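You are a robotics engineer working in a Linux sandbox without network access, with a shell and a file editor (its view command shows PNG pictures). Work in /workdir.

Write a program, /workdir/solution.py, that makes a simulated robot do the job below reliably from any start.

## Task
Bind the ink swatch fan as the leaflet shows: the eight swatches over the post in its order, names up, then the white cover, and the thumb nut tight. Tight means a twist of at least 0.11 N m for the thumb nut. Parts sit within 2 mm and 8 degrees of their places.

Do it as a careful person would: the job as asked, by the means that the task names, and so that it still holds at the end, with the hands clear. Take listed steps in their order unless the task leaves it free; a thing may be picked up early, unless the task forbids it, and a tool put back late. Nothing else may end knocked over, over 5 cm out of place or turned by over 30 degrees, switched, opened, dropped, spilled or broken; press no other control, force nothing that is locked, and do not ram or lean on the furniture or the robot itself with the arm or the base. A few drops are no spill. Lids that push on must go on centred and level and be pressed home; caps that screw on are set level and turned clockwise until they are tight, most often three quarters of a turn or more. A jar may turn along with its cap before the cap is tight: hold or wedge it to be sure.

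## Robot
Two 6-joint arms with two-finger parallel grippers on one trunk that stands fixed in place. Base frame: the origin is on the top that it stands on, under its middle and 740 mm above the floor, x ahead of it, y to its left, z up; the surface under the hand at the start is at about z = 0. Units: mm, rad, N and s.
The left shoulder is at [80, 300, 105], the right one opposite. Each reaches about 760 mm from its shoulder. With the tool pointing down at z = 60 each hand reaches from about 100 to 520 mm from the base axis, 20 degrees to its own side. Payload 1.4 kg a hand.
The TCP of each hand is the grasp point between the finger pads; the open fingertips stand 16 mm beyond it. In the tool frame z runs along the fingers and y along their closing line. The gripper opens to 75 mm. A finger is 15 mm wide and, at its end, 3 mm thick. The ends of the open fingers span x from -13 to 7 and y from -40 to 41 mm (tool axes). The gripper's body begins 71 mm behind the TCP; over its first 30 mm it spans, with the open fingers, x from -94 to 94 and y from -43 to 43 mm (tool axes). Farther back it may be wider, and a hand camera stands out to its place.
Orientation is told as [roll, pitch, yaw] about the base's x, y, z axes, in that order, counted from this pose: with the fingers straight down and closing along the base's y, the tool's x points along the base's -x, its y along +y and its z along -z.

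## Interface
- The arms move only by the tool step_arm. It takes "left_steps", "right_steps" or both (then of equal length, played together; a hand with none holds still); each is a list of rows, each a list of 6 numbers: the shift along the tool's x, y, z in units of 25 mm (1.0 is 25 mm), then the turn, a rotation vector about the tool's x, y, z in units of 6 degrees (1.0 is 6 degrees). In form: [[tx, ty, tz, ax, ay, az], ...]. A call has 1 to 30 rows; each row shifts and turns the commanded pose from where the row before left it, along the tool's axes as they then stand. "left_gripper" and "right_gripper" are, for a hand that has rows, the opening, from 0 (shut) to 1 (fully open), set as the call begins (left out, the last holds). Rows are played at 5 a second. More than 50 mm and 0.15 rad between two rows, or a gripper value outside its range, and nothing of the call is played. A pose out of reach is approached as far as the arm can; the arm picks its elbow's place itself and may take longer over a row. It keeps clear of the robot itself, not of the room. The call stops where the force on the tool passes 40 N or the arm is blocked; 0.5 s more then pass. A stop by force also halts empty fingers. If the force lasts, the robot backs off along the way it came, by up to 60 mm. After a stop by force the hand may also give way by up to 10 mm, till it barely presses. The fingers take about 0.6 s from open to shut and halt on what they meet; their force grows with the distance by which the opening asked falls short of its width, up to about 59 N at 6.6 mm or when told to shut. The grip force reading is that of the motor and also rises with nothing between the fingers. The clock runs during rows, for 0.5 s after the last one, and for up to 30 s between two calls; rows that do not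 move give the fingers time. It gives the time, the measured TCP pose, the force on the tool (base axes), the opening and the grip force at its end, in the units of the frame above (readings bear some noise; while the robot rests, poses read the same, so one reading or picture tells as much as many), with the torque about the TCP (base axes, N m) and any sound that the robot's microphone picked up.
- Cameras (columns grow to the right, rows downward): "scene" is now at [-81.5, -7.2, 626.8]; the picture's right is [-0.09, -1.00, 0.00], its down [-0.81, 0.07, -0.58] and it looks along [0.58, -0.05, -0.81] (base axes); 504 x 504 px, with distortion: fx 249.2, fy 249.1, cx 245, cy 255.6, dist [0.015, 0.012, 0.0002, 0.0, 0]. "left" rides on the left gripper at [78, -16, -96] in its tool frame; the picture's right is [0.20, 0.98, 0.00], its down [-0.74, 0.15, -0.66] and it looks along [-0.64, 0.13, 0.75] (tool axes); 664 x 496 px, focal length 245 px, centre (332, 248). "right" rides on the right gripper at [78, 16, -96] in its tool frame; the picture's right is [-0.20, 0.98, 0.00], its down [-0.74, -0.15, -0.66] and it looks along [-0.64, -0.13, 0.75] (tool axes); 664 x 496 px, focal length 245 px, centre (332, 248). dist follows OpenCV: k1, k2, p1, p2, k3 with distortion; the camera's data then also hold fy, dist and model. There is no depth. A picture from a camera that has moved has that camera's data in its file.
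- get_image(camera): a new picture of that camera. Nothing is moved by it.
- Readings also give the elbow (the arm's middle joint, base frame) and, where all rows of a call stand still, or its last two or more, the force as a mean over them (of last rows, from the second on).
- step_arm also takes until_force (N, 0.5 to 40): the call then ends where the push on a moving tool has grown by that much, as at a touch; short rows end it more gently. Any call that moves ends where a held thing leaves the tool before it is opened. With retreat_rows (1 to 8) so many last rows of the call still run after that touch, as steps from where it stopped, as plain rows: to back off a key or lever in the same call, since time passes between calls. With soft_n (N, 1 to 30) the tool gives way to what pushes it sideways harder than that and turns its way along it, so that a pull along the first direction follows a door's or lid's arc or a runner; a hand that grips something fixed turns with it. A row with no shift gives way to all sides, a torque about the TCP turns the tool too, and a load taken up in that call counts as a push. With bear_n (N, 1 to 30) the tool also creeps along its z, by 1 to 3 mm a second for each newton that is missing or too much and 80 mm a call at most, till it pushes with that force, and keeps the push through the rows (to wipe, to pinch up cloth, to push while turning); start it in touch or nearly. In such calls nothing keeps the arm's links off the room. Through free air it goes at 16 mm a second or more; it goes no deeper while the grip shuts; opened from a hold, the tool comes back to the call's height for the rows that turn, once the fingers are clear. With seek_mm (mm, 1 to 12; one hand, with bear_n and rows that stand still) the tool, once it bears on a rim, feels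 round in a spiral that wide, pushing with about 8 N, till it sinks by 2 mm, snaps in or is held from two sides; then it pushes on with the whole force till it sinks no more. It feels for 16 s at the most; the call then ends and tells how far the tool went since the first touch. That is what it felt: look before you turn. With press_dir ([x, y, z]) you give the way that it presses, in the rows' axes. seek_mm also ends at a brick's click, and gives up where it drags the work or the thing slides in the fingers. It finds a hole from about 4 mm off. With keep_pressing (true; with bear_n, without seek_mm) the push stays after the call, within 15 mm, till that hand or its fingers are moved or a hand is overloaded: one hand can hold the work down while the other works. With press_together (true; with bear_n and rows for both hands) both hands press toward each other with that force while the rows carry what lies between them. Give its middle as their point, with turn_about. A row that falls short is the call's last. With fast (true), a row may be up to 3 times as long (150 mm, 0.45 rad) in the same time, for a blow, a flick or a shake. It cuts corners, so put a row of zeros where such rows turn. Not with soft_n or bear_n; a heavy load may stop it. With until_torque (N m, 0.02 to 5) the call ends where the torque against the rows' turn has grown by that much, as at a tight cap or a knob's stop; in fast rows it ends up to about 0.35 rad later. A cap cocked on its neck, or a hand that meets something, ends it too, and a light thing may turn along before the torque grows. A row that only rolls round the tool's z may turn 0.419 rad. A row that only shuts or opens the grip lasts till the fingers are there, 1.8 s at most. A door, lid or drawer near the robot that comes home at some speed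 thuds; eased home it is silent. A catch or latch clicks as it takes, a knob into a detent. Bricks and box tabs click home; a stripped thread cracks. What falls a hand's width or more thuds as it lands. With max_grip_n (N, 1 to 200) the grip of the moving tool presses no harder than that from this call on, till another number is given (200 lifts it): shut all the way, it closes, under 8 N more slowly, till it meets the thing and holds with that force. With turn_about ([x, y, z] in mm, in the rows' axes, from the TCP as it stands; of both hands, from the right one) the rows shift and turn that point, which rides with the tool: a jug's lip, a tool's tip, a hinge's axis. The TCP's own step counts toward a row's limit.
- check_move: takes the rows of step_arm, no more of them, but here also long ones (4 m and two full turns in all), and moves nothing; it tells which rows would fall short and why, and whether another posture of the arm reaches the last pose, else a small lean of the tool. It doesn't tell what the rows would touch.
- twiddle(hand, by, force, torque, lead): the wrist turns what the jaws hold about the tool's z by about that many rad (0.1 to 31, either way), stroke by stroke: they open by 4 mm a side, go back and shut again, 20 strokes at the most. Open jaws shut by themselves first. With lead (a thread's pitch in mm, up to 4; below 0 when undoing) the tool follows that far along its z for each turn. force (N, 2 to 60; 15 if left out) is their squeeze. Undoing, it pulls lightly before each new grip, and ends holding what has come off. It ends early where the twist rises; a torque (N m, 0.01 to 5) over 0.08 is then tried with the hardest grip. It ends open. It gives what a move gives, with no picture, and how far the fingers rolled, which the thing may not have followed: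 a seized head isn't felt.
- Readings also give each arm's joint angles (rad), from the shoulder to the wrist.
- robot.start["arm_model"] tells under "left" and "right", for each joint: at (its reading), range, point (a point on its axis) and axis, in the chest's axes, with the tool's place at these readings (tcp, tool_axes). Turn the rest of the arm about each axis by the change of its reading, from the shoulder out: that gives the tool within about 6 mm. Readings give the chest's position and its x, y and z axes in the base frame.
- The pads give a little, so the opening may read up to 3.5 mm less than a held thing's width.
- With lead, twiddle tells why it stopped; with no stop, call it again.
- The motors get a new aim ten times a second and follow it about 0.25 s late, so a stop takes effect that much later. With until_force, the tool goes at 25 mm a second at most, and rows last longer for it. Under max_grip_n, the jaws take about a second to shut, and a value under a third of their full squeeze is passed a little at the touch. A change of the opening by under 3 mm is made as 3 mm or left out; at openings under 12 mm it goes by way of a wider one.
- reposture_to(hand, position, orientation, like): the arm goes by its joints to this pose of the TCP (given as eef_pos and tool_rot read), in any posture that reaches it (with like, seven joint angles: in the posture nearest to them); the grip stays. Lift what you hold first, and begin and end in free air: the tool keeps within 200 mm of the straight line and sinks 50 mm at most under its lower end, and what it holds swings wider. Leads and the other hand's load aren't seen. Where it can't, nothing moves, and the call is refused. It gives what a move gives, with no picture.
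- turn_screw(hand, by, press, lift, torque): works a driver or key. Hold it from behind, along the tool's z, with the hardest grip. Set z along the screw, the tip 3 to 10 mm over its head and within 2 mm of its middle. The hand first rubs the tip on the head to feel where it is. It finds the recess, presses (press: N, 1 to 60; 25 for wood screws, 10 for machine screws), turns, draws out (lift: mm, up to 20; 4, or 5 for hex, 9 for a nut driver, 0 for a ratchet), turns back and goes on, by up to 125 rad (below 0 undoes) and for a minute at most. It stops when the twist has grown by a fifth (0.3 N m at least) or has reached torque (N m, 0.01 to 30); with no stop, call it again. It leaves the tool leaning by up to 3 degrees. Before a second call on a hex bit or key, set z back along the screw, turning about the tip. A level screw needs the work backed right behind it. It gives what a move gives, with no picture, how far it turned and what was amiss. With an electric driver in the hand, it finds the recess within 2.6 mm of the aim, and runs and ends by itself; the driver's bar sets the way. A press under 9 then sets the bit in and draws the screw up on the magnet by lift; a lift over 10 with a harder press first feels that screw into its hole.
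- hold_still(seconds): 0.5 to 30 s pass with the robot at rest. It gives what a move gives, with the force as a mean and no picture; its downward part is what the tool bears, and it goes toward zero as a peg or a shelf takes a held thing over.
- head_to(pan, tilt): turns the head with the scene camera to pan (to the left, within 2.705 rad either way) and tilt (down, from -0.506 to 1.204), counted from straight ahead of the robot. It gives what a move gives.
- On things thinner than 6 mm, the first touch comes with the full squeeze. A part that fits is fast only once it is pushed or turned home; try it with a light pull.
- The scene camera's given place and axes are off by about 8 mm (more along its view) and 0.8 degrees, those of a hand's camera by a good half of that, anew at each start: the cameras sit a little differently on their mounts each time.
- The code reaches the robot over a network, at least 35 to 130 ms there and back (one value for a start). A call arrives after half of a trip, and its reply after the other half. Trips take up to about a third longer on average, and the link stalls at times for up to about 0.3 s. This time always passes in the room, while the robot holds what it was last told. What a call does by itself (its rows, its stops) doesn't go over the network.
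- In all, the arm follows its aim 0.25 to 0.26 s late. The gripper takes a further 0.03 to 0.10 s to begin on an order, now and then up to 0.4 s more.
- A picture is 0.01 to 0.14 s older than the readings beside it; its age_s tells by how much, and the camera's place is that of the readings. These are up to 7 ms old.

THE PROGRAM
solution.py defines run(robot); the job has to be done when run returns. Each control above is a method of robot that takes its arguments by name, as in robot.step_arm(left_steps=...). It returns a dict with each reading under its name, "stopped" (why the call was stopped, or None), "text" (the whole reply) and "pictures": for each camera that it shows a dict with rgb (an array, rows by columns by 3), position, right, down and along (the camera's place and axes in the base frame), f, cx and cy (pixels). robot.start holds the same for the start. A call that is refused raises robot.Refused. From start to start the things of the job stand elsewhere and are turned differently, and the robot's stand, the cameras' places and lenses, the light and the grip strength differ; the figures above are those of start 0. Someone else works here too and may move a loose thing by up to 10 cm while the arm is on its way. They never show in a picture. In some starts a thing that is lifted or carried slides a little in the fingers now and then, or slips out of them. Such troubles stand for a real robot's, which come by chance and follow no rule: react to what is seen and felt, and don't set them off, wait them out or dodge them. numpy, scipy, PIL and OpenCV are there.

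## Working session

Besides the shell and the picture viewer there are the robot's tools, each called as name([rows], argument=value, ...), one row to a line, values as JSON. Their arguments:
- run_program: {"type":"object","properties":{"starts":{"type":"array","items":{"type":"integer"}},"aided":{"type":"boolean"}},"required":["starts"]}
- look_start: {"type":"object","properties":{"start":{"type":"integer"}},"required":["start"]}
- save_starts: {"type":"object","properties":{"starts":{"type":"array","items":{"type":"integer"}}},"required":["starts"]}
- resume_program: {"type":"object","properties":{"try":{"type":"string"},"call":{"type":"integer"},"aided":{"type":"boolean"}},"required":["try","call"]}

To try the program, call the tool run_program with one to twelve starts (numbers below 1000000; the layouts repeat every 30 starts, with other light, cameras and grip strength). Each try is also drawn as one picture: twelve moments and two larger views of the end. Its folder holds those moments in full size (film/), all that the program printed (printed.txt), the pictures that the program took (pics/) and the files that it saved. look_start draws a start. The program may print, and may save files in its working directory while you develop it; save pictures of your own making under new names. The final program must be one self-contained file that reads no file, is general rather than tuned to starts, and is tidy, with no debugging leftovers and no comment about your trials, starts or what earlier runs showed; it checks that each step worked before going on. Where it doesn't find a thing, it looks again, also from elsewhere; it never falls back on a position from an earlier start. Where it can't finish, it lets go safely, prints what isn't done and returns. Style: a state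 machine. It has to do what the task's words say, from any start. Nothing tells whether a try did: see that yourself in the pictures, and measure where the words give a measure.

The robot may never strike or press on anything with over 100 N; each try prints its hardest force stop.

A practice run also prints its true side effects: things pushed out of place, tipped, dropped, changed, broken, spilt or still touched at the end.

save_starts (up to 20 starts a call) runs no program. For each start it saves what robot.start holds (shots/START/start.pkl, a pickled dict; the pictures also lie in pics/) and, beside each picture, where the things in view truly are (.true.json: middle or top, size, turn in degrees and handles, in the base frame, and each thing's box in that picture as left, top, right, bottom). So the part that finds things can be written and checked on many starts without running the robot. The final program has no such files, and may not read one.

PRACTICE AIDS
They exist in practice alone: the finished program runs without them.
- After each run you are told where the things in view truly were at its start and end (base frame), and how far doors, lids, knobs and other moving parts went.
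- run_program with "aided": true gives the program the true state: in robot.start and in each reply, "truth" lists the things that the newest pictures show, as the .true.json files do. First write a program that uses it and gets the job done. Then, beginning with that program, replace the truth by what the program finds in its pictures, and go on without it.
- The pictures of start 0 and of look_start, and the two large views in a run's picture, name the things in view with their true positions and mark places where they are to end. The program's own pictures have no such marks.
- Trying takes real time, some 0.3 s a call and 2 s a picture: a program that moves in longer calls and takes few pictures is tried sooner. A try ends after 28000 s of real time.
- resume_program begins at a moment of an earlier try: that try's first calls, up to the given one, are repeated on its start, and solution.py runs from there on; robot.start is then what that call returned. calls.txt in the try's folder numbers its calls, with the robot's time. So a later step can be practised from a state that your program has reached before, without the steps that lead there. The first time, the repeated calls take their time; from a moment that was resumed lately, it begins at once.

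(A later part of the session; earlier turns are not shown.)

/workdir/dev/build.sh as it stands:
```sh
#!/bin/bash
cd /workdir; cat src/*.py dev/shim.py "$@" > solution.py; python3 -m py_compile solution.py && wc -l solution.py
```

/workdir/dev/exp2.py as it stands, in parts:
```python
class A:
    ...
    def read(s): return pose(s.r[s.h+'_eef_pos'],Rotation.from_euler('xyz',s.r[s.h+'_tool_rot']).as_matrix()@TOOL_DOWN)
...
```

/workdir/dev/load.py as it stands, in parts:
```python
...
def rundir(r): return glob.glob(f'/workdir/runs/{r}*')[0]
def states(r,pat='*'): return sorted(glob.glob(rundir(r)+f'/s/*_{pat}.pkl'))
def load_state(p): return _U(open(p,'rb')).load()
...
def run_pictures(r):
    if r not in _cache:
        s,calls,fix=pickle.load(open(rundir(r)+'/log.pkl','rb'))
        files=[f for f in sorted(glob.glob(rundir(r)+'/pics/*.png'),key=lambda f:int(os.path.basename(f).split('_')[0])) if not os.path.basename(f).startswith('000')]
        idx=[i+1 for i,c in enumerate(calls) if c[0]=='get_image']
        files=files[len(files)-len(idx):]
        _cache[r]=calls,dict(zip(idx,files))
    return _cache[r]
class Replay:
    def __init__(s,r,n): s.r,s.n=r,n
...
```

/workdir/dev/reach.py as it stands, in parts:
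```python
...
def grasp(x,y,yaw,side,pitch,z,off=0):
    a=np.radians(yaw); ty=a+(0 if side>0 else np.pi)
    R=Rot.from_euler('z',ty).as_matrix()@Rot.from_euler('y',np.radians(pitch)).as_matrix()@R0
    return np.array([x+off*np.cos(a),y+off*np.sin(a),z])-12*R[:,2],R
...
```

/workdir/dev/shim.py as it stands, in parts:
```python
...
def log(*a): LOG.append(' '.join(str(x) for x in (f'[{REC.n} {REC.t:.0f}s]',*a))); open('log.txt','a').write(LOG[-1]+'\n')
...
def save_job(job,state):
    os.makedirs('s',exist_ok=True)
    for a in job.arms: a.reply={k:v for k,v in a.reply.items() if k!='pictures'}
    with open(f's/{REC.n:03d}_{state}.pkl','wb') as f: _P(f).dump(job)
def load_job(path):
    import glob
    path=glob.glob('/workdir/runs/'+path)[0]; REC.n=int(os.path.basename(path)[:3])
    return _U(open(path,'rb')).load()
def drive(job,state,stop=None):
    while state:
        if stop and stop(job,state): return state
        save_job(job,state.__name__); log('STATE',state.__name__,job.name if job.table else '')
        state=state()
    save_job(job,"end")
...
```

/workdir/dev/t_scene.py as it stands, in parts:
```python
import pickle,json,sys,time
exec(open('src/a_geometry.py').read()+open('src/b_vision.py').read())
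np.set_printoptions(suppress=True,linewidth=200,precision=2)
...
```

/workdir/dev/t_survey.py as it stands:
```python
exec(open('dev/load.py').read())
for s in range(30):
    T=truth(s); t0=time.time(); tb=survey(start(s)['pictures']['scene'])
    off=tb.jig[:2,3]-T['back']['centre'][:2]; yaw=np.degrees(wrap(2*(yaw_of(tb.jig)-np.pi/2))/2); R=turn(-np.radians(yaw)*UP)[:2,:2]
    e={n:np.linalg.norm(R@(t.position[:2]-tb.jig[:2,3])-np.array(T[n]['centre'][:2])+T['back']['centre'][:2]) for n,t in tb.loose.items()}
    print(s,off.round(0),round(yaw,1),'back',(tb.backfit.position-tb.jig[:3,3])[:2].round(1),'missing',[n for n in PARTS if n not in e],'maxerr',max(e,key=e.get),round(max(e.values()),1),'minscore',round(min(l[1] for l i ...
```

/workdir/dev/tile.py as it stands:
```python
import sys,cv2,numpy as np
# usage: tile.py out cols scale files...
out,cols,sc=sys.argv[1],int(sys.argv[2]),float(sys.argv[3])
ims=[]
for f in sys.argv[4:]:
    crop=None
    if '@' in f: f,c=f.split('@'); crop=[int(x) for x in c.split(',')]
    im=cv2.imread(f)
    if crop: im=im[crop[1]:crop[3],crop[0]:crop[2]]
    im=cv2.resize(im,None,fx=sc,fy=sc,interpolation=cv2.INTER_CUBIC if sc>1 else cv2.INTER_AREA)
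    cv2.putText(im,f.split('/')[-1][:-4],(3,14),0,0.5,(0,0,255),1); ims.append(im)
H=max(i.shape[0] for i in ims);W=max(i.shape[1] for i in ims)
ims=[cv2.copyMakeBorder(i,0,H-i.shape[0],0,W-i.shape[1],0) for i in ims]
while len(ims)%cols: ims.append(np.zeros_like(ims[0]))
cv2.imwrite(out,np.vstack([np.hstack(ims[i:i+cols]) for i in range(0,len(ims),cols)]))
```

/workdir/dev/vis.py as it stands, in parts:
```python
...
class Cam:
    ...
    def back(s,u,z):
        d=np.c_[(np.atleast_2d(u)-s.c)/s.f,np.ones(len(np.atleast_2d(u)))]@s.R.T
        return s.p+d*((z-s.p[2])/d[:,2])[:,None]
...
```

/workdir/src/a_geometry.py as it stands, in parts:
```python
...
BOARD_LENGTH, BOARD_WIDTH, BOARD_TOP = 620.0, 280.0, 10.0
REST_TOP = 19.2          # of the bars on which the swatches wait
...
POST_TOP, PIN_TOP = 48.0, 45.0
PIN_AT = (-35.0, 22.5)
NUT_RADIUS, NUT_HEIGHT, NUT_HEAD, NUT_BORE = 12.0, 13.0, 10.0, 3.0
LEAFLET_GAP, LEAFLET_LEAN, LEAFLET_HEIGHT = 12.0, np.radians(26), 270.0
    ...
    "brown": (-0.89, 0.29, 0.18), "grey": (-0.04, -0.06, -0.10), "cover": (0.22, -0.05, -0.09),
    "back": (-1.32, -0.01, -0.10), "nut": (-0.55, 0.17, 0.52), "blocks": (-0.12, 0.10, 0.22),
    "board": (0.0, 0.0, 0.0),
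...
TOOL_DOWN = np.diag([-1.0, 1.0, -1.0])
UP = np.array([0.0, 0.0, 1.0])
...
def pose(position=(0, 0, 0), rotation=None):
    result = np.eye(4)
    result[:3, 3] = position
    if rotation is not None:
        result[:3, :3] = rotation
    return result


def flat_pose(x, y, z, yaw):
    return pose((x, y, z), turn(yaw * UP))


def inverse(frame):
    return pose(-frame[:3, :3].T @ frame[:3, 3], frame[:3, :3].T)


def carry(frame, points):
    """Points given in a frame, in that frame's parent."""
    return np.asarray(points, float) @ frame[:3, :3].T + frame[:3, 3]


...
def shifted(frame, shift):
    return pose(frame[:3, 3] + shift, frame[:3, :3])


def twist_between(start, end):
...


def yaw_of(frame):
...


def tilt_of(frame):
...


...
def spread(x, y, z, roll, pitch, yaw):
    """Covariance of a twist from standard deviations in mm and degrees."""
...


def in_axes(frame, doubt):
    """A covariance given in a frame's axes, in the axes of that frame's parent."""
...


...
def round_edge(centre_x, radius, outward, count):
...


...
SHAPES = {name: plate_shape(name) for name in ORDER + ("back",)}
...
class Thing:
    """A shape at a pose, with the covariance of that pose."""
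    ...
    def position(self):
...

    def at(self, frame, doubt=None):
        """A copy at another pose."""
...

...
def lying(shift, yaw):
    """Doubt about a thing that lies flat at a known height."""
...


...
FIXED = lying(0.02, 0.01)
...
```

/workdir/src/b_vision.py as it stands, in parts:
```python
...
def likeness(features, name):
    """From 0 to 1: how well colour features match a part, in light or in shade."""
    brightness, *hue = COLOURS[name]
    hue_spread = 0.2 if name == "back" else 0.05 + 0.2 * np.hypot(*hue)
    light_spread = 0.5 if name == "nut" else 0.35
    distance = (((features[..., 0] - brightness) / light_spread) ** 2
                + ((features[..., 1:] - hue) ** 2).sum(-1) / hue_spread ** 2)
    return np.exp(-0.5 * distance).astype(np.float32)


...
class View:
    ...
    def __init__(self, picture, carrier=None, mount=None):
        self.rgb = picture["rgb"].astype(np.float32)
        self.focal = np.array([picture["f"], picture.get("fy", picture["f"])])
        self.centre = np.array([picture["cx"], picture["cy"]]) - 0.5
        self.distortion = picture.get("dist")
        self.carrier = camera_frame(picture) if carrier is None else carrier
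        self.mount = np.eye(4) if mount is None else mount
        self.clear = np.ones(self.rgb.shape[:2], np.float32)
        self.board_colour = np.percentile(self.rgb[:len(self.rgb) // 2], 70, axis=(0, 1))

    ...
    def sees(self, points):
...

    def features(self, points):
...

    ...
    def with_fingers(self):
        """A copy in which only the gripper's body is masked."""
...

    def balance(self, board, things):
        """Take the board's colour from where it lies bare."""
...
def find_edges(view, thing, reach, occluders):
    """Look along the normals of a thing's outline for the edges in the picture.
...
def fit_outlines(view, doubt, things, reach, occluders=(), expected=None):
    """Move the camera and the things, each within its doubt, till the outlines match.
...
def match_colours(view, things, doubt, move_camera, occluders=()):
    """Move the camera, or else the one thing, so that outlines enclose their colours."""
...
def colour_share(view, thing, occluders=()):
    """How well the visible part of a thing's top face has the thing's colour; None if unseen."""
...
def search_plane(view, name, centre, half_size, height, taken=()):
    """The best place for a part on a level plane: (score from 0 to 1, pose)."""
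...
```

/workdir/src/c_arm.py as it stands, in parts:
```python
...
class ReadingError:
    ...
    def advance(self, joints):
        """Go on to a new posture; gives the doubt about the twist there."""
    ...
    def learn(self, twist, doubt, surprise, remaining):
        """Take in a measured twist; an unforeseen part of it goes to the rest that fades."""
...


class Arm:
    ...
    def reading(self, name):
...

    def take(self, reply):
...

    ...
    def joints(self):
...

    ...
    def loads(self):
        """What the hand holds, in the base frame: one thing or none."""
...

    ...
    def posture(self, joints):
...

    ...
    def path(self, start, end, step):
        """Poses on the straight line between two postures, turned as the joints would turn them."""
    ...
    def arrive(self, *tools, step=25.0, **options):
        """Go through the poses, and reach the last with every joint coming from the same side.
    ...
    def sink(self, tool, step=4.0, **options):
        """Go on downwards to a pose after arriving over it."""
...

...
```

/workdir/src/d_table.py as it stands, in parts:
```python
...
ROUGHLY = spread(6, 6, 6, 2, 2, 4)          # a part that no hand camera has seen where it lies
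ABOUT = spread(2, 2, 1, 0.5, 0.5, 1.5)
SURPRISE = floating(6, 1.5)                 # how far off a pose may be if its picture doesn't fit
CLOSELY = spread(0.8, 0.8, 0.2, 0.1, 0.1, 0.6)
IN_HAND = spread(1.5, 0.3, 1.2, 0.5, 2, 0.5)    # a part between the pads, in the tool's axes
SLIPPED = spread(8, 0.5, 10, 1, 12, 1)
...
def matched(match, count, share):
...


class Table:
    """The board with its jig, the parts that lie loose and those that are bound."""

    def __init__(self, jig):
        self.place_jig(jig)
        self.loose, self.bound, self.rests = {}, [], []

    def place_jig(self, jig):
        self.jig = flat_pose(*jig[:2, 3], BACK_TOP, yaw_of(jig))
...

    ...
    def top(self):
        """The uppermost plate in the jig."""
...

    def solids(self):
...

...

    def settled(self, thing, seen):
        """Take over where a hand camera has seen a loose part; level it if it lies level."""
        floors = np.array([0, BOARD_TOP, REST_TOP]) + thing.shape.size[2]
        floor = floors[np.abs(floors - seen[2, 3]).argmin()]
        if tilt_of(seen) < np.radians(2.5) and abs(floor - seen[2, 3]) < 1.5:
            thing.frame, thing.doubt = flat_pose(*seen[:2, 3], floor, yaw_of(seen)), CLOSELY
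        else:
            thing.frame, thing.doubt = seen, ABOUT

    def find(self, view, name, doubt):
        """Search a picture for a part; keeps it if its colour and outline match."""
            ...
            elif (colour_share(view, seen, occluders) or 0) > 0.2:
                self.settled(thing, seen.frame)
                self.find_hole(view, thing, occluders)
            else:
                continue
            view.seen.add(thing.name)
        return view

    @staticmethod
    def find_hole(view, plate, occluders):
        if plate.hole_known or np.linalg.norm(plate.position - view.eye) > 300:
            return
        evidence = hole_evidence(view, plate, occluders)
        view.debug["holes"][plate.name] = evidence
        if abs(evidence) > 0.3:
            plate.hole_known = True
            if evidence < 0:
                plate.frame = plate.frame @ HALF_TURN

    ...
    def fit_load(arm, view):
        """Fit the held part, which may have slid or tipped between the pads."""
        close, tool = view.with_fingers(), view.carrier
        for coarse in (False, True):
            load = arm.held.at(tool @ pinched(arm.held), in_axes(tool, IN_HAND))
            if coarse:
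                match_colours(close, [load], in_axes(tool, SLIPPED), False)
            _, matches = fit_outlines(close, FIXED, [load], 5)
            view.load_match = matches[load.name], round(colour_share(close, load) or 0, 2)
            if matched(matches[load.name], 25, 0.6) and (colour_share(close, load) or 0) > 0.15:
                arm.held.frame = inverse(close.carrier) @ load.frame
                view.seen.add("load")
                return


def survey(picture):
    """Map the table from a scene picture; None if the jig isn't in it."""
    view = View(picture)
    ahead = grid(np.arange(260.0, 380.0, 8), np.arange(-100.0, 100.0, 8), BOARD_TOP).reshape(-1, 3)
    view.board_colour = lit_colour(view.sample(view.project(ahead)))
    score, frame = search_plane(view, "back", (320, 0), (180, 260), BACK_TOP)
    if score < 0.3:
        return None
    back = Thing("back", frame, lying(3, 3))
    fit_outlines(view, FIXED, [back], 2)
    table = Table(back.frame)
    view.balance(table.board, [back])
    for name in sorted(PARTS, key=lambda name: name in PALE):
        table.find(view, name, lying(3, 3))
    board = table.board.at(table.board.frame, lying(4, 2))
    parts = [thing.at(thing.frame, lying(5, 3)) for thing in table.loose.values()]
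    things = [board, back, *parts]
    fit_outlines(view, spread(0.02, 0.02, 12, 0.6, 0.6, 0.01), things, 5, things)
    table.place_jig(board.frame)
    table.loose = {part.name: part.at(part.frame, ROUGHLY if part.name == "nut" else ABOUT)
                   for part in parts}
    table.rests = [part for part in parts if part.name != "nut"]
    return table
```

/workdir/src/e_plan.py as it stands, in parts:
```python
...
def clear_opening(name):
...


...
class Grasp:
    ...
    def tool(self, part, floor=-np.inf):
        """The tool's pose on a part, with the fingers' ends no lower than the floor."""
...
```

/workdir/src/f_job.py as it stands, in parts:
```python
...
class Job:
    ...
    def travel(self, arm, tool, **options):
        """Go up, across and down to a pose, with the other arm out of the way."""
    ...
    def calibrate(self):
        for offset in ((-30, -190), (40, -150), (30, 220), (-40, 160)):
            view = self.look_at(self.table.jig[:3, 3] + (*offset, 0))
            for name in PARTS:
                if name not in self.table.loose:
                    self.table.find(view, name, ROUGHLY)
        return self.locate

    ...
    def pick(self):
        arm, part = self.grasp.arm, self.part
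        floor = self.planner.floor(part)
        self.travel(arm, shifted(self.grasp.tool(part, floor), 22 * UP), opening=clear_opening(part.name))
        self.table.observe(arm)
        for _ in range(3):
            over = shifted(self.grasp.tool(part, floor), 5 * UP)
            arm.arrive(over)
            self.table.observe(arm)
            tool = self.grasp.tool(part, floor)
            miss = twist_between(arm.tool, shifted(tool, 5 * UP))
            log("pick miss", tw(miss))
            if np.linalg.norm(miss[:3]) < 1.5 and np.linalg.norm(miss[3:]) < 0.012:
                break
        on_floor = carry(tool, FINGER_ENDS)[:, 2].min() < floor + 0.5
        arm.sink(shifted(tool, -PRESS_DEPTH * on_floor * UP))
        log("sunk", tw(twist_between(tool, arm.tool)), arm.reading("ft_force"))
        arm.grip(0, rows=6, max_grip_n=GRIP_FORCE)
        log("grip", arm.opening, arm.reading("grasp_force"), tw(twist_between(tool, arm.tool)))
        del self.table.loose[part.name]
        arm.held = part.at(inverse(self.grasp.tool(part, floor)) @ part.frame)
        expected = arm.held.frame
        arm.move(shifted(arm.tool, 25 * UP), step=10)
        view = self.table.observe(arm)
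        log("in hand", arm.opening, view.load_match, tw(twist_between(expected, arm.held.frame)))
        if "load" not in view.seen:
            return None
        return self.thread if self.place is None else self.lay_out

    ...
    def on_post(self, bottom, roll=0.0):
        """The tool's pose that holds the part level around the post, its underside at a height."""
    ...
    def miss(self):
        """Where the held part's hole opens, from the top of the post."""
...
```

View /workdir/view/t.png

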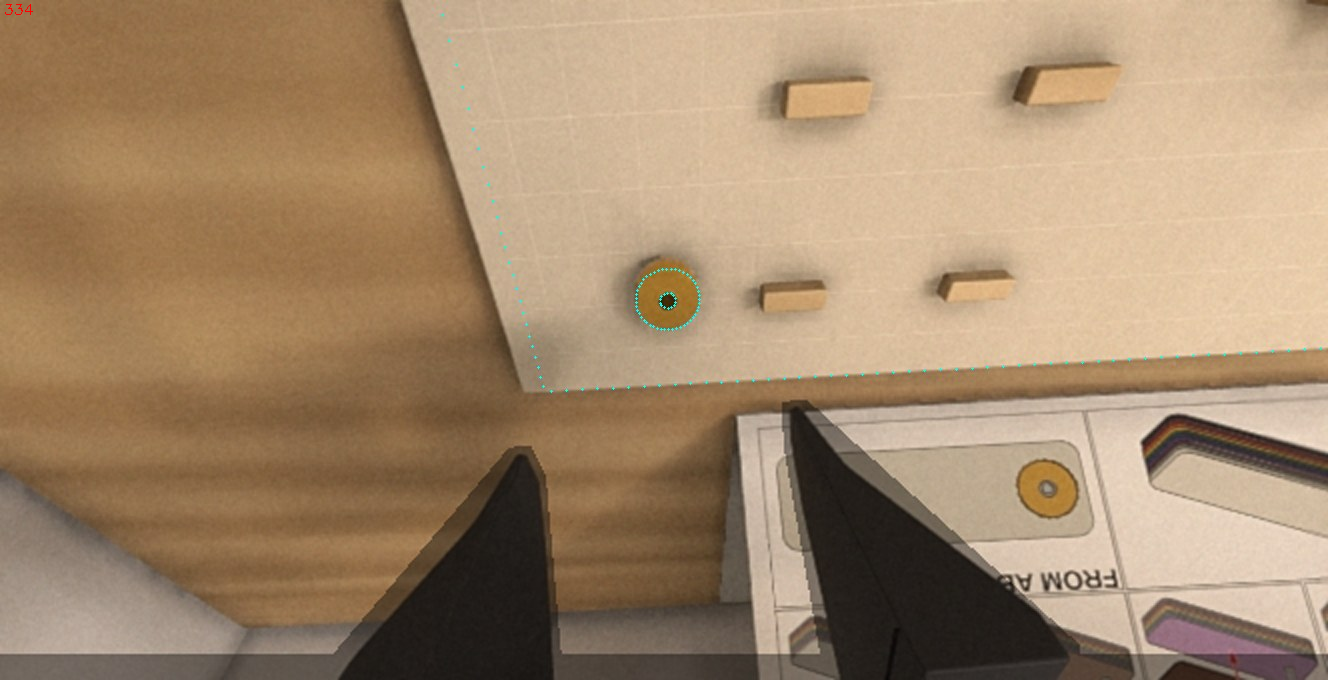

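```bash
cd /workdir; python3 - <<'E'
exec(open('/workdir/dev/load.py').read())
s,calls,fix=pickle.load(open(rundir('010')+'/log.pkl','rb'))
print(sorted(os.listdir(rundir('010')+'/pics'))[-40:-20])
E
ls runs/010_start2/pics/*right.png | sed -n '2,12p' | tr '\n' ' '; F=($(ls runs/010_start2/pics/*right.png | tail -n +2)); python3 dev/tile.py view/t.png 3 6 ${F[2]}@275,185,385,275 ${F[5]}@275,185,385,275 ${F[7]}@275,185,385,275
```

```text
['372_left.json', '372_left.png', '376_right.json', '376_right.png', '378_right.json', '378_right.png', '380_right.json', '380_right.png', '382_right.json', '382_right.png', '384_right.json', '384_right.png', '388_right.json', '388_right.png', '390_right.json', '390_right.png', '395_right.json', '395_right.png', '397_right.json', '397_right.png']
runs/010_start2/pics/378_right.png runs/010_start2/pics/380_right.png runs/010_start2/pics/382_right.png runs/010_start2/pics/384_right.png runs/010_start2/pics/388_right.png runs/010_start2/pics/390_right.png runs/010_start2/pics/395_right.png runs/010_start2/pics/397_right.png runs/010_start2/pics/401_right.png runs/010_start2/pics/403_right.png runs/010_start2/pics/407_right.png 
```

View /workdir/view/t.png

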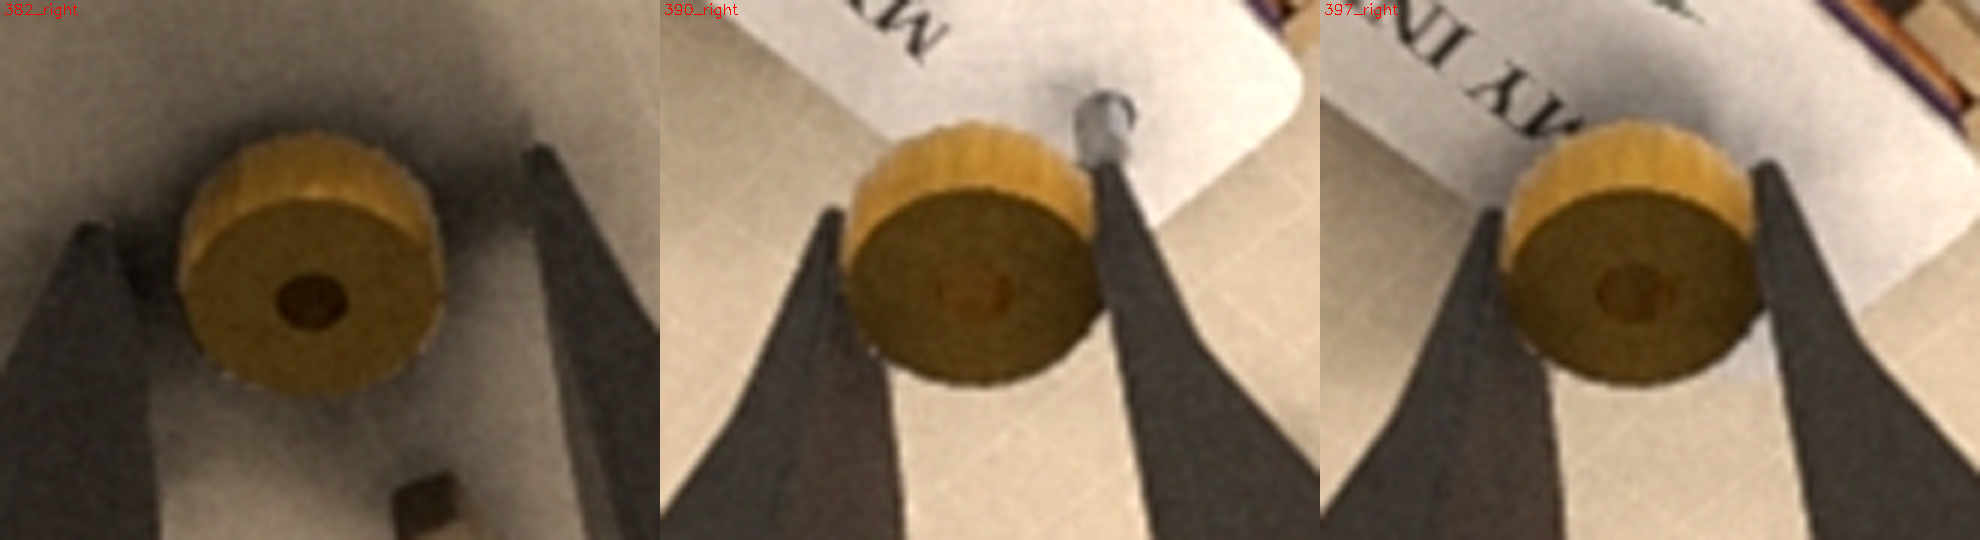

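```bash
cd /workdir; cat > dev/t_nut.py <<'E'
exec(open('/workdir/dev/load.py').read())
for R in (12,11.7,11.5,11.3):
  SHAPES["nut"].__init__([round_edge(0, R, 1, 48)], NUT_HEAD,(24,24,13), round_edge(0, NUT_BORE, -1, 14))
  out=[]
  for p in states('010','pecked')[:3]+states('010','thread'):
    n=int(os.path.basename(p)[:3]); job=load_state(p); arm=job.grasp.arm; arm.robot=Replay('010',n)
    view=arm.view(); view.balance(job.table.board,job.table.solids()+arm.loads); close=view.with_fingers()
    load=arm.held.at(arm.tool@pose((0,0,7.5),TOOL_DOWN),in_axes(arm.tool,spread(2,.3,2,.5,1,.5)))
    _,m=fit_outlines(close,FIXED,[load],5)
    h=inverse(arm.tool)@load.frame
    out.append(f"{m['nut']} {h[:3,3].round(1)} {np.degrees(h[0,2]):.1f}")
  print(R,*out,sep=' | ')
pts=carry(load.frame,[(x,y,0) for x in(-7,7) for y in(-4,4)]); print(close.features(pts))
E
python3 dev/t_nut.py
```

```text
Traceback (most recent call last):
  File "/workdir/dev/t_nut.py", line 7, in <module>
    view=arm.view(); view.balance(job.table.board,job.table.solids()+arm.loads); close=view.with_fingers()
  File "<string>", line 813, in view
  File "<string>", line 34, in get_image
IndexError: list index out of range
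```

```bash
cd /workdir; python3 - <<'E'
s=open('dev/load.py').read()
s=s.replace("        files=[f for f in sorted(","        calls=[('pad',{},{})]*int(open(rundir(r)+'/log.txt').readline()[1:].split()[0])+calls\n        files=[f for f in sorted(")
open('dev/load.py','w').write(s)
E
python3 dev/t_nut.py
```

```text
12 | (35, 62) [ 1.9 -0.3  7.3] 0.1 | (37, 62) [ 1.5 -0.3  7.7] -0.0 | (34, 62) [ 1.4 -0.3  7.8] -0.1 | (40, 62) [-0.2 -0.2  9. ] -1.0
11.7 | (39, 62) [ 0.5 -0.4  8.2] -0.7 | (36, 62) [ 1.9 -0.2  7. ] 0.1 | (43, 62) [ 0.7 -0.4  8. ] -0.9 | (48, 62) [ 0.5 -0.2  8. ] -0.8
11.5 | (44, 62) [ 1.  -0.3  7.6] -0.3 | (49, 62) [ 1.  -0.4  7.5] -0.5 | (51, 62) [ 1.1 -0.4  7.4] -0.4 | (48, 62) [ 1.1 -0.2  7.3] -0.5
11.3 | (49, 62) [ 1.6 -0.2  6.8] 0.1 | (53, 62) [ 1.7 -0.2  6.6] -0.1 | (52, 62) [ 1.8 -0.2  6.5] 0.0 | (52, 62) [ 1.6 -0.3  6.7] 0.0
[[-1.4   0.17  0.7 ]
 [-1.38  0.19  0.66]
 [-1.39  0.17  0.61]
 [-1.39  0.16  0.65]]
```

```bash
cd /workdir; python3 - <<'E'
def sub(f,a,b,c=1):
    s=open(f).read(); assert a in s,(f,a); open(f,'w').write(s.replace(a,b) if c==0 else s.replace(a,b,c))
sub('src/a_geometry.py','NUT_BORE = 12.0, 13.0','NUT_BORE = 11.4, 13.0')
sub('src/a_geometry.py','"nut": (-0.55, 0.17, 0.52)','"nut": (-0.75, 0.17, 0.56)')
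sub('src/b_vision.py','light_spread = 0.5 if name == "nut"','light_spread = 0.6 if name == "nut"')
s=open('src/d_table.py').read()
a=s.index("    def settled(self"); b=s.index("    @staticmethod\n    def find_hole")
s=s[:a]+'''    def find(self, view, name):
        """Search a picture for a part; keeps it if its colour and outline match."""
        others = [thing for thing in self.solids() if thing.name != name]
        height = (BOARD_TOP if name == "nut" else REST_TOP) + SHAPES[name].size[2]
        score, frame = search_plane(view, name, self.jig[:2, 3], (260, 420), height, others)
        thing = Thing(name, frame, ROUGHLY, hole_known=name == "nut")
        if score > 0.3:
            self.loose[name] = thing
        return score > 0.3

    def observe(self, arm):
        """Take a hand picture and fit to it the load, the arm's error and the things in view."""
        view = arm.view()
        doubt = arm.error.advance(arm.joints)
        view.carrier = arm.tool
        view.balance(self.board, self.solids() + arm.loads)
        if arm.held:
            self.fit_load(arm, view)
        occluders = self.solids() + arm.loads
        fits = []
        for surprise in (0 * SURPRISE, SURPRISE):
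            fits.append(Sighting(view, arm.tool, doubt, surprise, self, occluders))
            if fits[-1].share > 0.8:
                break
        best = max(fits, key=lambda fit: fit.share)
        view.carrier = best.carrier
        view.debug = dict(total=best.total, matches=best.matches, innovation=twist_between(arm.tool, view.carrier), tries=len(fits), things=list(best.things.values()), joints=arm.joints, twist=twist_between(arm.read_pose, view.carrier), remaining=best.remaining, doubt=doubt, holes={})
        if not matched(best.total, 40, 0.5):
            return view
        view.seen.add("table")
        arm.error.learn(twist_between(arm.read_pose, view.carrier), doubt, best.surprise, best.remaining)
        for name, seen in best.things.items():
            if name == self.top.name and matched(best.matches[name], 30, 0.6):
                self.top.frame = flat_pose(*seen.position[:2], self.top.position[2], yaw_of(seen.frame))
                view.seen.add(name)
            elif name in best.found:
                seen.doubt = CLOSELY if settle(seen) else ABOUT
                self.find_hole(view, seen, occluders)
                self.loose[name] = seen
                view.seen.add(name)
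            elif name in best.missed:
                self.loose[name].doubt = ROUGHLY
        return view

'''+s[b:]
s=s.replace('''class Table:''','''def settle(part):
    """Level a part that lies level on the table, the board or its rest; tells whether it does."""
    floors = np.array([0, BOARD_TOP, REST_TOP]) + part.shape.size[2]
    floor = floors[np.abs(floors - part.position[2]).argmin()]
    lean, gap = (10, 4) if part.name == "nut" else (2.5, 1.5)
    level = tilt_of(part.frame) < np.radians(lean) and abs(floor - part.position[2]) < gap
    if level:
        part.frame = flat_pose(*part.position[:2], floor, yaw_of(part.frame))
    return level


def looks_right(view, part, match, occluders=()):
    return matched(match, 25, 0.6) and (colour_share(view, part, occluders) or 0) > 0.15


def refit(view, part, occluders):
    """Fit a part that isn't quite where it was thought to be: the best copy of it, with its match."""
    level = [flat_pose(*part.position[:2], floor + part.shape.size[2], yaw_of(part.frame))
             for floor in (BOARD_TOP, REST_TOP, 0)]
    guesses = [(frame, lying(8, 6)) for frame in level] + [(part.frame, ANY_LEAN[part.name == "nut"])]
    fits = []
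    for frame, doubt in guesses:
        trial = part.at(frame, doubt)
        match_colours(view, [trial], doubt, False, occluders)
        fits.append((trial, fit_outlines(view, FIXED, [trial], 5, occluders)[1][part.name]))
        if matched(fits[-1][1], 25, 0.8):
            break
    return max(fits, key=lambda fit: fit[1][0] / max(fit[1][1], 1))


class Sighting:
    """A fit of a hand camera's pose, and of the things in its view, to a picture."""

    def __init__(self, view, tool, doubt, surprise, table, occluders):
        view.carrier, self.surprise = tool, surprise
        near = [thing.at(thing.frame) for thing in table.landmarks()
                if view.sees(carry(thing.frame, thing.shape.points)).sum() > 10]
        landmarks = [thing for thing in near if thing.doubt is not ROUGHLY]
        if surprise.any():
            match_colours(view, [thing for thing in landmarks if thing.name != "blocks"],
                          doubt + surprise, True, occluders)
        self.remaining, self.matches = fit_outlines(view, doubt + surprise, landmarks, 8, occluders, tool)
        self.carrier, self.things = view.carrier, {thing.name: thing for thing in near}
        self.found, self.missed = set(), set()
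        for part in near:
            if part.name in table.loose and np.linalg.norm(part.position - view.eye) < CLOSE_RANGE:
                self.check(view, table.loose[part.name], occluders)
        self.total = np.sum([(0, 0), *self.matches.values()], 0)
        self.share = self.total[0] / max(self.total[1], 1) - 0.03 * surprise.any()

    def check(self, view, part, occluders):
        name = part.name
        if name in self.matches and looks_right(view, self.things[name], self.matches[name], occluders):
            self.found.add(name)
        elif len(find_edges(view, part, 1, occluders)[0]) > 0.5 * part.shape.rim.sum():
            trial, match = refit(view, part, occluders)
            if looks_right(view, trial, match, occluders):
                self.things[name], self.matches[name] = trial, match
                self.found.add(name)
            else:
                self.missed.add(name)


class Table:''')
s=s.replace('''IN_HAND =''','''ANY_LEAN = (spread(8, 8, 8, 8, 6, 6), spread(8, 8, 6, 30, 30, 1))     # of a plate, of the nut
CLOSE_RANGE = 280.0
IN_HAND =''')
s=s.replace('''            if matched(matches[load.name], 25, 0.6) and (colour_share(close, load) or 0) > 0.15:''','''            if looks_right(close, load, matches[load.name]):''')
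s=s.replace('''        table.find(view, name, lying(3, 3))
''','''        table.find(view, name)
    for part in table.loose.values():
        part.doubt = lying(3, 3)
        fit_outlines(view, FIXED, [part], 3, table.solids())
''')
s=s.replace("if plate.hole_known or np.linalg.norm(plate.position - view.eye) > 300:","if plate.hole_known:")
open('src/d_table.py','w').write(s)
sub('src/b_vision.py','''        self.board_colour = np.percentile(''','''        self.seen = set()       # what has been recognised in it
        self.board_colour = np.percentile(''')
sub('src/f_job.py','self.table.find(view, name, ROUGHLY)','self.table.find(view, name)')
sub('src/f_job.py','''        arm.held = part.at(inverse(self.grasp.tool(part, floor)) @ part.frame)
''','''        arm.held = part.at(inverse(arm.tool) @ part.frame)
''')
sub('src/f_job.py','''        arm, part = self.grasp.arm, self.part
        floor = self.planner.floor(part)
        self.travel(arm, shifted(self.grasp.tool(part, floor), 22 * UP), opening=clear_opening(part.name))
        self.table.observe(arm)
        for _ in range(3):
            over = shifted(self.grasp.tool(part, floor), 5 * UP)
            arm.arrive(over)
            self.table.observe(arm)
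            tool''','''        arm, part = self.grasp.arm, self.part
        floor = self.planner.floor(part)
        self.travel(arm, shifted(self.grasp.tool(part, floor), 22 * UP), opening=clear_opening(part.name))
        self.table.observe(arm)
        for _ in range(3):
            over = shifted(self.grasp.tool(self.part, floor), 5 * UP)
            arm.arrive(over)
            self.table.observe(arm)
            part = self.part
            tool''')
E
cat > dev/x1.py <<'E'
def experiment(robot):
    self=load_job('009*/s/326_lower.pkl'); tb=self.table
    tb.place_jig(tb.jig)
    for t in tb.bound: t.frame=shifted(t.frame,0.5*UP)
    tb.loose['nut'].doubt=ROUGHLY
    drive(self,self.lower,lambda j,s:s.__name__ in('thread',))
    save_job(self,'thread')
    arm=self.grasp.arm
    def show(t):
        self.table.observe(arm); log('>>',t,self.miss(),'tilt',np.degrees(arm.loads[0].frame[:2,2]).round(1),'hold',arm.held.frame[:3,3],np.degrees(arm.held.frame[:2,2]).round(1),arm.reading('ft_force'),arm.reading('torque'),arm.opening)
    self.travel(arm, self.on_post(POST_TOP + 8)); show('over')
    for k in range(6):
        for _ in range(3):
            arm.arrive(self.on_post(POST_TOP + 4))
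            if np.linalg.norm(self.miss()[:2])<0.8: break
        show('hover')
        arm.sink(self.on_post(POST_TOP - 6), step=1); show('peck')
        save_job(self,'pecked')
E
dev/build.sh dev/x1.py; python3 dev/t_survey.py 2>&1 | tail -8 | cut -c1-200
```

```text
1450 solution.py
Traceback (most recent call last):
  File "/workdir/dev/t_survey.py", line 6, in <module>
    print(s,off.round(0),round(yaw,1),'back',(tb.backfit.position-tb.jig[:3,3])[:2].round(1),'missing',[n for n in PARTS if n not in e],'maxerr',max(e,key=e.get),round(max(e.values()),1),'minscore',ro
                                              ^^^^^^^^^^
AttributeError: 'Table' object has no attribute 'backfit'
```

resume_program(try="009_start2", call=326)

```text
start 2: the program ran to its end; ended at 620 s after 71 calls; force stops 0; side effects: sf nut is still touched; picture: runs/011_start2/film.png
truly, at the start (base frame, mm): red swatch middle [252.0, 135.0, 20.0], turned 0.0 degrees; orange swatch middle [388.0, 135.0, 20.0], turned -180.0 degrees; yellow swatch middle [388.0, -185.0, 20.0], turned 0.0 degrees; green swatch middle [252.0, 275.0, 20.0], turned 0.0 degrees; blue swatch middle [252.0, -115.0, 20.0], turned -180.0 degrees; purple swatch middle [388.0, 275.0, 20.0], turned -180.0 degrees; brown swatch middle [388.0, -115.0, 20.0], turned 0.0 degrees; grey swatch middle [252.0, 205.0, 20.0], turned -180.0 degrees; fan front cover middle [388.0, 205.0, 21.0], turned 0.0 degrees; thumb nut middle [413.0, -233.0, 17.0], turned 114.0 degrees; fan back cover middle [320.0, 10.0, 32.0], turned -90.0 degrees; beige project board middle [320.0, 10.0, 23.0], turned -90.0 degrees; leaflet middle [580.0, 10.0, 133.0], turned -90.0 degrees; green t-shirt middle [521.0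, 698.0, 34.0], its own corners (two of the hem, then the upper outer ends) [[489.0, 687.0, 13.0], [515.0, 680.0, 5.0], [579.0, 612.0, 5.0], [494.0, 798.0, 6.0]], the middle of its top edge [565.0, 715.0, 6.0], 21% lying open; shirt basket middle [520.0, 700.0, 43.0], turned -90.0 degrees
truly, at the end (base frame, mm): red swatch middle [319.0, 10.0, 25.0], turned -90.0 degrees; orange swatch middle [319.0, 9.0, 27.0], turned -89.0 degrees; yellow swatch middle [320.0, 9.0, 29.0], turned -89.0 degrees; green swatch middle [320.0, 9.0, 30.0], turned -89.0 degrees; blue swatch middle [319.0, 9.0, 32.0], turned -89.0 degrees; purple swatch middle [319.0, 9.0, 34.0], turned -89.0 degrees; brown swatch middle [320.0, 10.0, 36.0], turned -90.0 degrees; grey swatch middle [320.0, 9.0, 38.0], turned -90.0 degrees; fan front cover middle [319.0, 10.0, 41.0], turned -89.0 degrees; thumb nut middle [319.0, 55.0, 55.0], turned -32.0 degrees; fan back cover middle [319.0, 9.0, 36.0], turned -90.0 degrees; beige project board middle [320.0, 10.0, 23.0], turned -90.0 degrees; leaflet middle [580.0, 10.0, 133.0], turned -90.0 degrees
[397 620s] >> peck [-0.08 -1.   -0.35] tilt [ 1.1 -0.9] hold [-1.6   0.16  5.95] [-8.7 -0.3] [-1.6, 2.2, 2.3] [0.05, 0.12, -0.04] 22.8
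real 302 cpu 4
```

```bash
cd /workdir; cut -c1-200 runs/011_start2/log.txt | tr -s ' ' | sed -n '6,200p' | grep -v STATE | head -48
```

```text
[334 521s] see r [ 2.7 0.5 0.9 0.5 0. -0. ] n1 [125 138] boa76/76 nut49/62 
[334 521s] plan nut right 0.0 0 (array([238.07, 8.78, 23. ]), np.float64(90.14402173234022))
[336 524s] see r [-1.5 0.7 3.5 0.1 -0.2 0. ] n1 [123 124] boa62/62 nut61/62 
[338 526s] see r [-0.2 0.4 0.4 0. -0.1 0.1] n1 [113 117] boa55/55 nut58/62 
[338 526s] pick miss [ 2. 0.8 2.2 0. -0.5 -0. ]
[340 529s] see r [-0. -0.1 0.4 0. -0. -0. ] n1 [112 118] boa56/56 nut56/62 
[340 529s] pick miss [-1.1 -0.4 -1. -0. 0.4 -0.1]
[342 531s] see r [-0.1 0.3 -0. -0. -0. -0. ] n1 [113 118] boa56/56 nut57/62 
[342 531s] pick miss [-0.1 -0. 0.4 0. -0.1 -0.1]
[343 532s] sunk [ 0.6 0. 0.2 -0. 0.1 0.1] [-0.8, -0.4, 1.9]
[344 535s] grip 22.8 21.8 [ 0.4 0.1 -1.1 -0.1 0.1 -0.3]
[346 536s] see r [ 0.2 1.6 -0.5 0. -0. 0.2] n1 [59 59] boa59/59 ((50, 62), 0.48) 
[346 536s] in hand 22.8 ((50, 62), 0.48) [-0.2 -0.1 -0.2 0.1 1.3 -0. ]
[348 542s] see r [ 0.2 -1.7 -2.9 -0.5 0.1 -0.1] n1 [160 172] boa39/41 blo45/48 cov76/83 ((53, 62), 0.35) 
[352 546s] see r [-0.5 0.7 -0.7 -0.2 -0.1 0. ] n1 [227 237] boa54/54 blo43/48 cov71/73 nut59/62 
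[352 546s] laid {'table', 'nut', 'cover'} [-0.3 -2.8 0. 0. 0. -0. ]
[352 546s] plan nut left 0.0 0 None
[356 558s] see l [ 0.5 0.7 -0.9 -0.1 0.3 0. ] n1 [198 204] boa49/49 blo25/29 cov64/64 nut60/62 
[358 561s] see l [ 0. -0.1 -0.2 0. 0. 0.1] n1 [166 177] boa30/30 blo24/28 cov63/63 nut49/56 
[358 561s] pick miss [-0. -2.1 0.3 -0.3 -0.1 -0.2]
[360 563s] see l [ 0. -0.1 0.1 -0. -0.1 -0.1] n1 [170 180] boa28/28 blo23/28 cov62/62 nut57/62 
[360 563s] pick miss [-0.9 0.3 0.6 -0.1 -0.3 0.1]
[361 564s] sunk [ 0.5 0.1 0.6 -0. 0.2 -0.1] [0.4, 0.9, 0.7]
[362 567s] grip 22.8 21.9 [ 0.1 1.8 -1.6 0.3 0.3 0.2]
[364 568s] see l [-0.3 -0.4 -0.5 -0. 0. -0. ] n1 [129 136] boa44/44 blo21/28 cov64/64 ((51, 62), 0.44) 
[364 568s] in hand 22.8 ((51, 62), 0.44) [-0.2 -1.6 -0.1 -0. 1.4 0. ]
[367 575s] see l [ 0.1 0.2 1.3 0.2 -0.2 0.1] n1 [193 208] boa71/71 blo53/66 cov69/71 ((45, 62), 0.59) 
[367 575s] >> over [ 0.28 -0.8 11.43] tilt [-0.2 -0.3] hold [-0.88 0.15 5.77] [-2. -0.4] [0.4, 0.5, 1.6] [-0.04, 0.04, -0.01] 22.8
[371 582s] see l [-0.2 0.2 0.3 0.1 -0. -0. ] n1 [173 198] boa68/68 blo55/67 cov50/63 ((53, 62), 0.56) 
[371 582s] >> hover [-0.83 1.11 5.33] tilt [ 0.2 -0.1] hold [-0.77 0.12 5.59] [-2.2 -0.4] [0.2, 0.6, 1.1] [-0.02, 0.01, -0.05] 22.8
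[373 585s] see l [ 0.2 0.1 0.1 -0. 0. 0. ] n1 [155 183] boa56/56 blo54/67 cov45/60 ((58, 62), 0.54) 
[373 585s] >> peck [-0.12 -0.07 -3.38] tilt [ 0.8 -0.7] hold [-1. 0.11 5.74] [-3.1 -0.4] [1.8, -1.0, 3.1] [0.09, 0.09, -0.02] 22.8
[377 592s] see l [ 0. 0.1 -0.3 0. -0. -0. ] n1 [153 189] boa62/62 blo47/67 cov44/60 ((55, 62), 0.56) 
[377 592s] >> hover [-1.74 1.16 0.62] tilt [ 0.9 -0.7] hold [-1.07 0.08 5.8 ] [-3.3 -0.3] [-1.3, 1.7, -1.2] [0.01, 0.05, -0.02] 22.8
[379 594s] see l [-0.1 0.3 0. 0. 0. 0. ] n1 [157 188] boa61/61 blo50/67 cov46/60 ((58, 62), 0.62) 
[379 594s] >> peck [-1.13 0.5 -0.26] tilt [ 1.1 -0.9] hold [-1.27 0.14 5.92] [-4.2 -0.3] [4.0, -2.6, 6.3] [0.04, 0.02, -0.03] 22.8
[381 596s] see l [-0.2 0. -0.1 -0. 0. -0. ] n1 [178 199] boa70/70 blo58/67 cov50/62 ((57, 62), 0.63) 
[381 596s] >> hover [-0.92 -0.29 3.92] tilt [0.1 0. ] hold [-1.28 0.13 5.98] [-4.3 -0.3] [-1.7, 3.3, -0.8] [0.02, 0.02, -0.05] 22.8
[383 599s] see l [-0.1 -0.2 0.4 -0. 0. 0. ] n1 [162 194] boa65/65 blo52/67 cov45/62 ((57, 62), 0.71) 
[383 599s] >> peck [ 0.12 -0.98 -0.71] tilt [ 1.1 -1.1] hold [-1.6 0.14 6.19] [-6. -0.4] [2.9, -1.3, 3.9] [0.09, 0.13, -0.01] 22.8
[385 602s] see l [-0.3 -0. 0.1 -0. -0. -0. ] n1 [176 203] boa74/74 blo52/67 cov50/62 ((59, 62), 0.63) 
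[385 602s] >> hover [-1.1 0.23 4.3 ] tilt [ 0.5 -0.5] hold [-1.41 0.17 5.93] [-6.5 -0.3] [-1.6, 1.5, -0.4] [0.03, 0.0, -0.04] 22.8
[387 605s] see l [ 0.1 -0.2 0.1 0. 0.1 -0. ] n1 [172 198] boa69/69 blo54/67 cov49/62 ((58, 62), 0.69) 
[387 605s] >> peck [-1.27 0.28 0. ] tilt [ 0.8 -0.8] hold [-1.46 0.12 5.98] [-7. -0.4] [1.7, -1.8, 4.7] [0.14, 0.09, 0.03] 22.8
[391 611s] see l [ 0. 0.1 -0. 0. 0. -0. ] n1 [177 206] boa76/76 blo53/67 cov48/63 ((57, 62), 0.69) 
[391 611s] >> hover [-0.55 0.22 3.49] tilt [ 0.3 -0.1] hold [-1.36 0.11 5.85] [-7.2 -0.4] [0.1, 0.0, -0.6] [0.02, 0.01, -0.04] 22.8
[393 614s] see l [0.4 0.1 0.1 0. 0.1 0.1] n1 [172 197] boa67/67 blo57/67 cov48/63 ((58, 62), 0.69) 
[393 614s] >> peck [-0.1 -0.37 -3.29] tilt [0.1 0.1] hold [-1.48 0.13 6.02] [-6.9 -0.4] [2.8, -1.1, 3.9] [-0.08, 0.05, -0.01] 22.8
```

```bash
cd /workdir; cat > dev/x1.py <<'E'
def experiment(robot):
    self=load_job('011*/s/373_pecked.pkl'); arm=self.grasp.arm
    def tell(t): log('>>',t,'tool',arm.tool[:3,3]-carry(self.table.back.frame,(45,0,0))*[1,1,0],'roll',arm.joints[5].round(2),arm.reading('ft_force'),arm.reading('torque'),arm.opening)
    tell('start')
    for k in range(6):
        arm.take(robot.twiddle(hand=arm.side,by=(3.1,6.3,12,12,12,12)[k],lead=1.0,force=15,torque=0.15)); arm.command=arm.posture(arm.joints+arm.lag); tell('twiddled')
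        self.table.observe(arm); log('nut',self.miss(),np.degrees(arm.loads[0].frame[:2,2]).round(1))
E
dev/build.sh dev/x1.py
```

```text
1439 solution.py
```

resume_program(try="011_start2", call=373)

```text
start 2: the program ran to its end; ended at 822 s after 12 calls; force stops 0; side effects: sf white is still touched; sf nut is still touched; picture: runs/012_start2/film.png
truly, at the start (base frame, mm): red swatch middle [252.0, 135.0, 20.0], turned 0.0 degrees; orange swatch middle [388.0, 135.0, 20.0], turned -180.0 degrees; yellow swatch middle [388.0, -185.0, 20.0], turned 0.0 degrees; green swatch middle [252.0, 275.0, 20.0], turned 0.0 degrees; blue swatch middle [252.0, -115.0, 20.0], turned -180.0 degrees; purple swatch middle [388.0, 275.0, 20.0], turned -180.0 degrees; brown swatch middle [388.0, -115.0, 20.0], turned 0.0 degrees; grey swatch middle [252.0, 205.0, 20.0], turned -180.0 degrees; fan front cover middle [388.0, 205.0, 21.0], turned 0.0 degrees; thumb nut middle [413.0, -233.0, 17.0], turned 114.0 degrees; fan back cover middle [320.0, 10.0, 32.0], turned -90.0 degrees; beige project board middle [320.0, 10.0, 23.0], turned -90.0 degrees; leaflet middle [580.0, 10.0, 133.0], turned -90.0 degrees; green t-shirt middle [521.0, 698.0, 34.0], its own corners (two of the hem, then the upper outer ends) [[489.0, 687.0, 13.0], [515.0, 680.0, 5.0], [579.0, 612.0, 5.0], [494.0, 798.0, 6.0]], the middle of its top edge [565.0, 715.0, 6.0], 21% lying open; shirt basket middle [520.0, 700.0, 43.0], turned -90.0 degrees
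truly, at the end (base frame, mm): red swatch middle [321.0, 10.0, 21.0], turned -90.0 degrees; yellow swatch middle [321.0, 10.0, 25.0], turned -90.0 degrees; green swatch middle [321.0, 10.0, 27.0], turned -90.0 degrees; blue swatch middle [320.0, 10.0, 29.0], turned -90.0 degrees; purple swatch middle [320.0, 10.0, 30.0], turned -90.0 degrees; brown swatch middle [319.0, 10.0, 32.0], turned -91.0 degrees; grey swatch middle [319.0, 10.0, 34.0], turned -91.0 degrees; fan front cover middle [319.0, 10.0, 37.0], turned -91.0 degrees; thumb nut middle [320.0, 55.0, 51.0], turned -119.0 degrees; fan back cover middle [320.0, 10.0, 32.0], turned -90.0 degrees; beige project board middle [320.0, 10.0, 23.0], turned -90.0 degrees; leaflet middle [580.0, 10.0, 133.0], turned -90.0 degrees
[385 822s] nut [-0.45 -0.49 -5.26] [ 0.3 -2.1]
real 1235 cpu 2
```

```bash
cd /workdir; cut -c1-330 runs/012_start2/log.txt | tr -s ' '
```

```text
[373 0s] >> start tool [-0.86 0.55 63.31] roll -0.09 [1.8, -1.0, 3.1] [0.09, 0.09, -0.02] 22.8
[374 656s] TEXT twiddle ['fingers rolled: 1.623', 'strokes: 5']
[374 656s] >> twiddled tool [-0.71 0.5 55.45] roll -2.05 [-0.2, 0.5, 0.6] [0.0, -0.04, 0.0] 74.9
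[375 656s] see l [ 0.1 0.4 0.7 -0.2 -0.3 0. ] n2 [132 168] boa38/38 blo45/66 cov49/64 ((53, 62), 0.68) 
[375 656s] nut [-2.07 -0.17 -5.24] [2. 1.7]
[376 684s] STOPPED twiddle the arm has no room for the strokes
[376 684s] TEXT twiddle ['fingers rolled: 0.052', 'strokes: 3', 'stopped: the arm has no room for the strokes']
[376 684s] >> twiddled tool [-3.92 -0.81 57.07] roll -2.05 [1.8, -0.8, -0.1] [0.02, 0.03, 0.01] 22.8
[377 684s] see l [-0.1 -0.7 -1. -0.1 0.2 0.2] n1 [138 167] boa35/35 blo39/66 cov64/66 ((22, 62), 0.48) 
[377 684s] nut [-5.62 -2.35 -5.27] [2.4 1. ]
[378 739s] STOPPED twiddle the arm has no room for the strokes
[378 739s] TEXT twiddle ['fingers rolled: 0.052', 'strokes: 3', 'stopped: the arm has no room for the strokes']
[378 739s] >> twiddled tool [-5.5 -2.28 56.19] roll -2.05 [0.6, 0.4, 0.5] [0.02, 0.0, 0.02] 22.8
[379 739s] see l [ 0. -0. -0.2 -0. 0. 0.1] n1 [137 165] boa32/32 blo42/65 cov63/68 ((27, 62), 0.56) 
[379 739s] nut [-7.18 -2.94 -5.48] [ 2.8 -0.2]
[380 763s] STOPPED twiddle the arm has no room for the strokes
[380 763s] TEXT twiddle ['fingers rolled: 0.052', 'strokes: 3', 'stopped: the arm has no room for the strokes']
[380 763s] >> twiddled tool [-5.99 -1.52 56.08] roll -2.05 [-0.9, 0.7, 0.0] [-0.07, -0.04, 0.04] 22.8
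[381 763s] see l [ 0. -0.8 -0.1 -0.1 0. -0.1] n1 [135 160] boa29/29 blo44/65 cov62/66 ((53, 62), 0.55) 
[381 763s] nut [-1.73 -1.06 -6.49] [ 0.9 -1. ]
[382 799s] STOPPED twiddle the arm has no room for the strokes
[382 799s] TEXT twiddle ['fingers rolled: 0.052', 'strokes: 3', 'stopped: the arm has no room for the strokes']
[382 799s] >> twiddled tool [-8.62 -2.09 56.91] roll -2.05 [1.1, -0.9, -1.0] [-0.05, 0.0, 0.03] 22.8
[383 799s] see l [-0.2 -0.3 -0.4 0.1 0.1 -0. ] n1 [151 164] boa30/30 blo55/65 cov66/69 ((51, 62), 0.69) 
[383 799s] nut [-1.22 -0.2 -6.03] [ 1.1 -1.6]
[384 822s] STOPPED twiddle the arm has no room for the strokes
[384 822s] TEXT twiddle ['fingers rolled: 0.052', 'strokes: 3', 'stopped: the arm has no room for the strokes']
[384 822s] >> twiddled tool [-8.99 -3.43 56.36] roll -2.05 [1.7, -0.9, 0.8] [-0.09, 0.0, -0.02] 22.8
[385 822s] see l [ 0.4 0.6 0.1 0. -0. 0.1] n1 [150 164] boa30/30 blo52/65 cov68/69 ((55, 62), 0.72) 
[385 822s] nut [-0.45 -0.49 -5.26] [ 0.3 -2.1]
```

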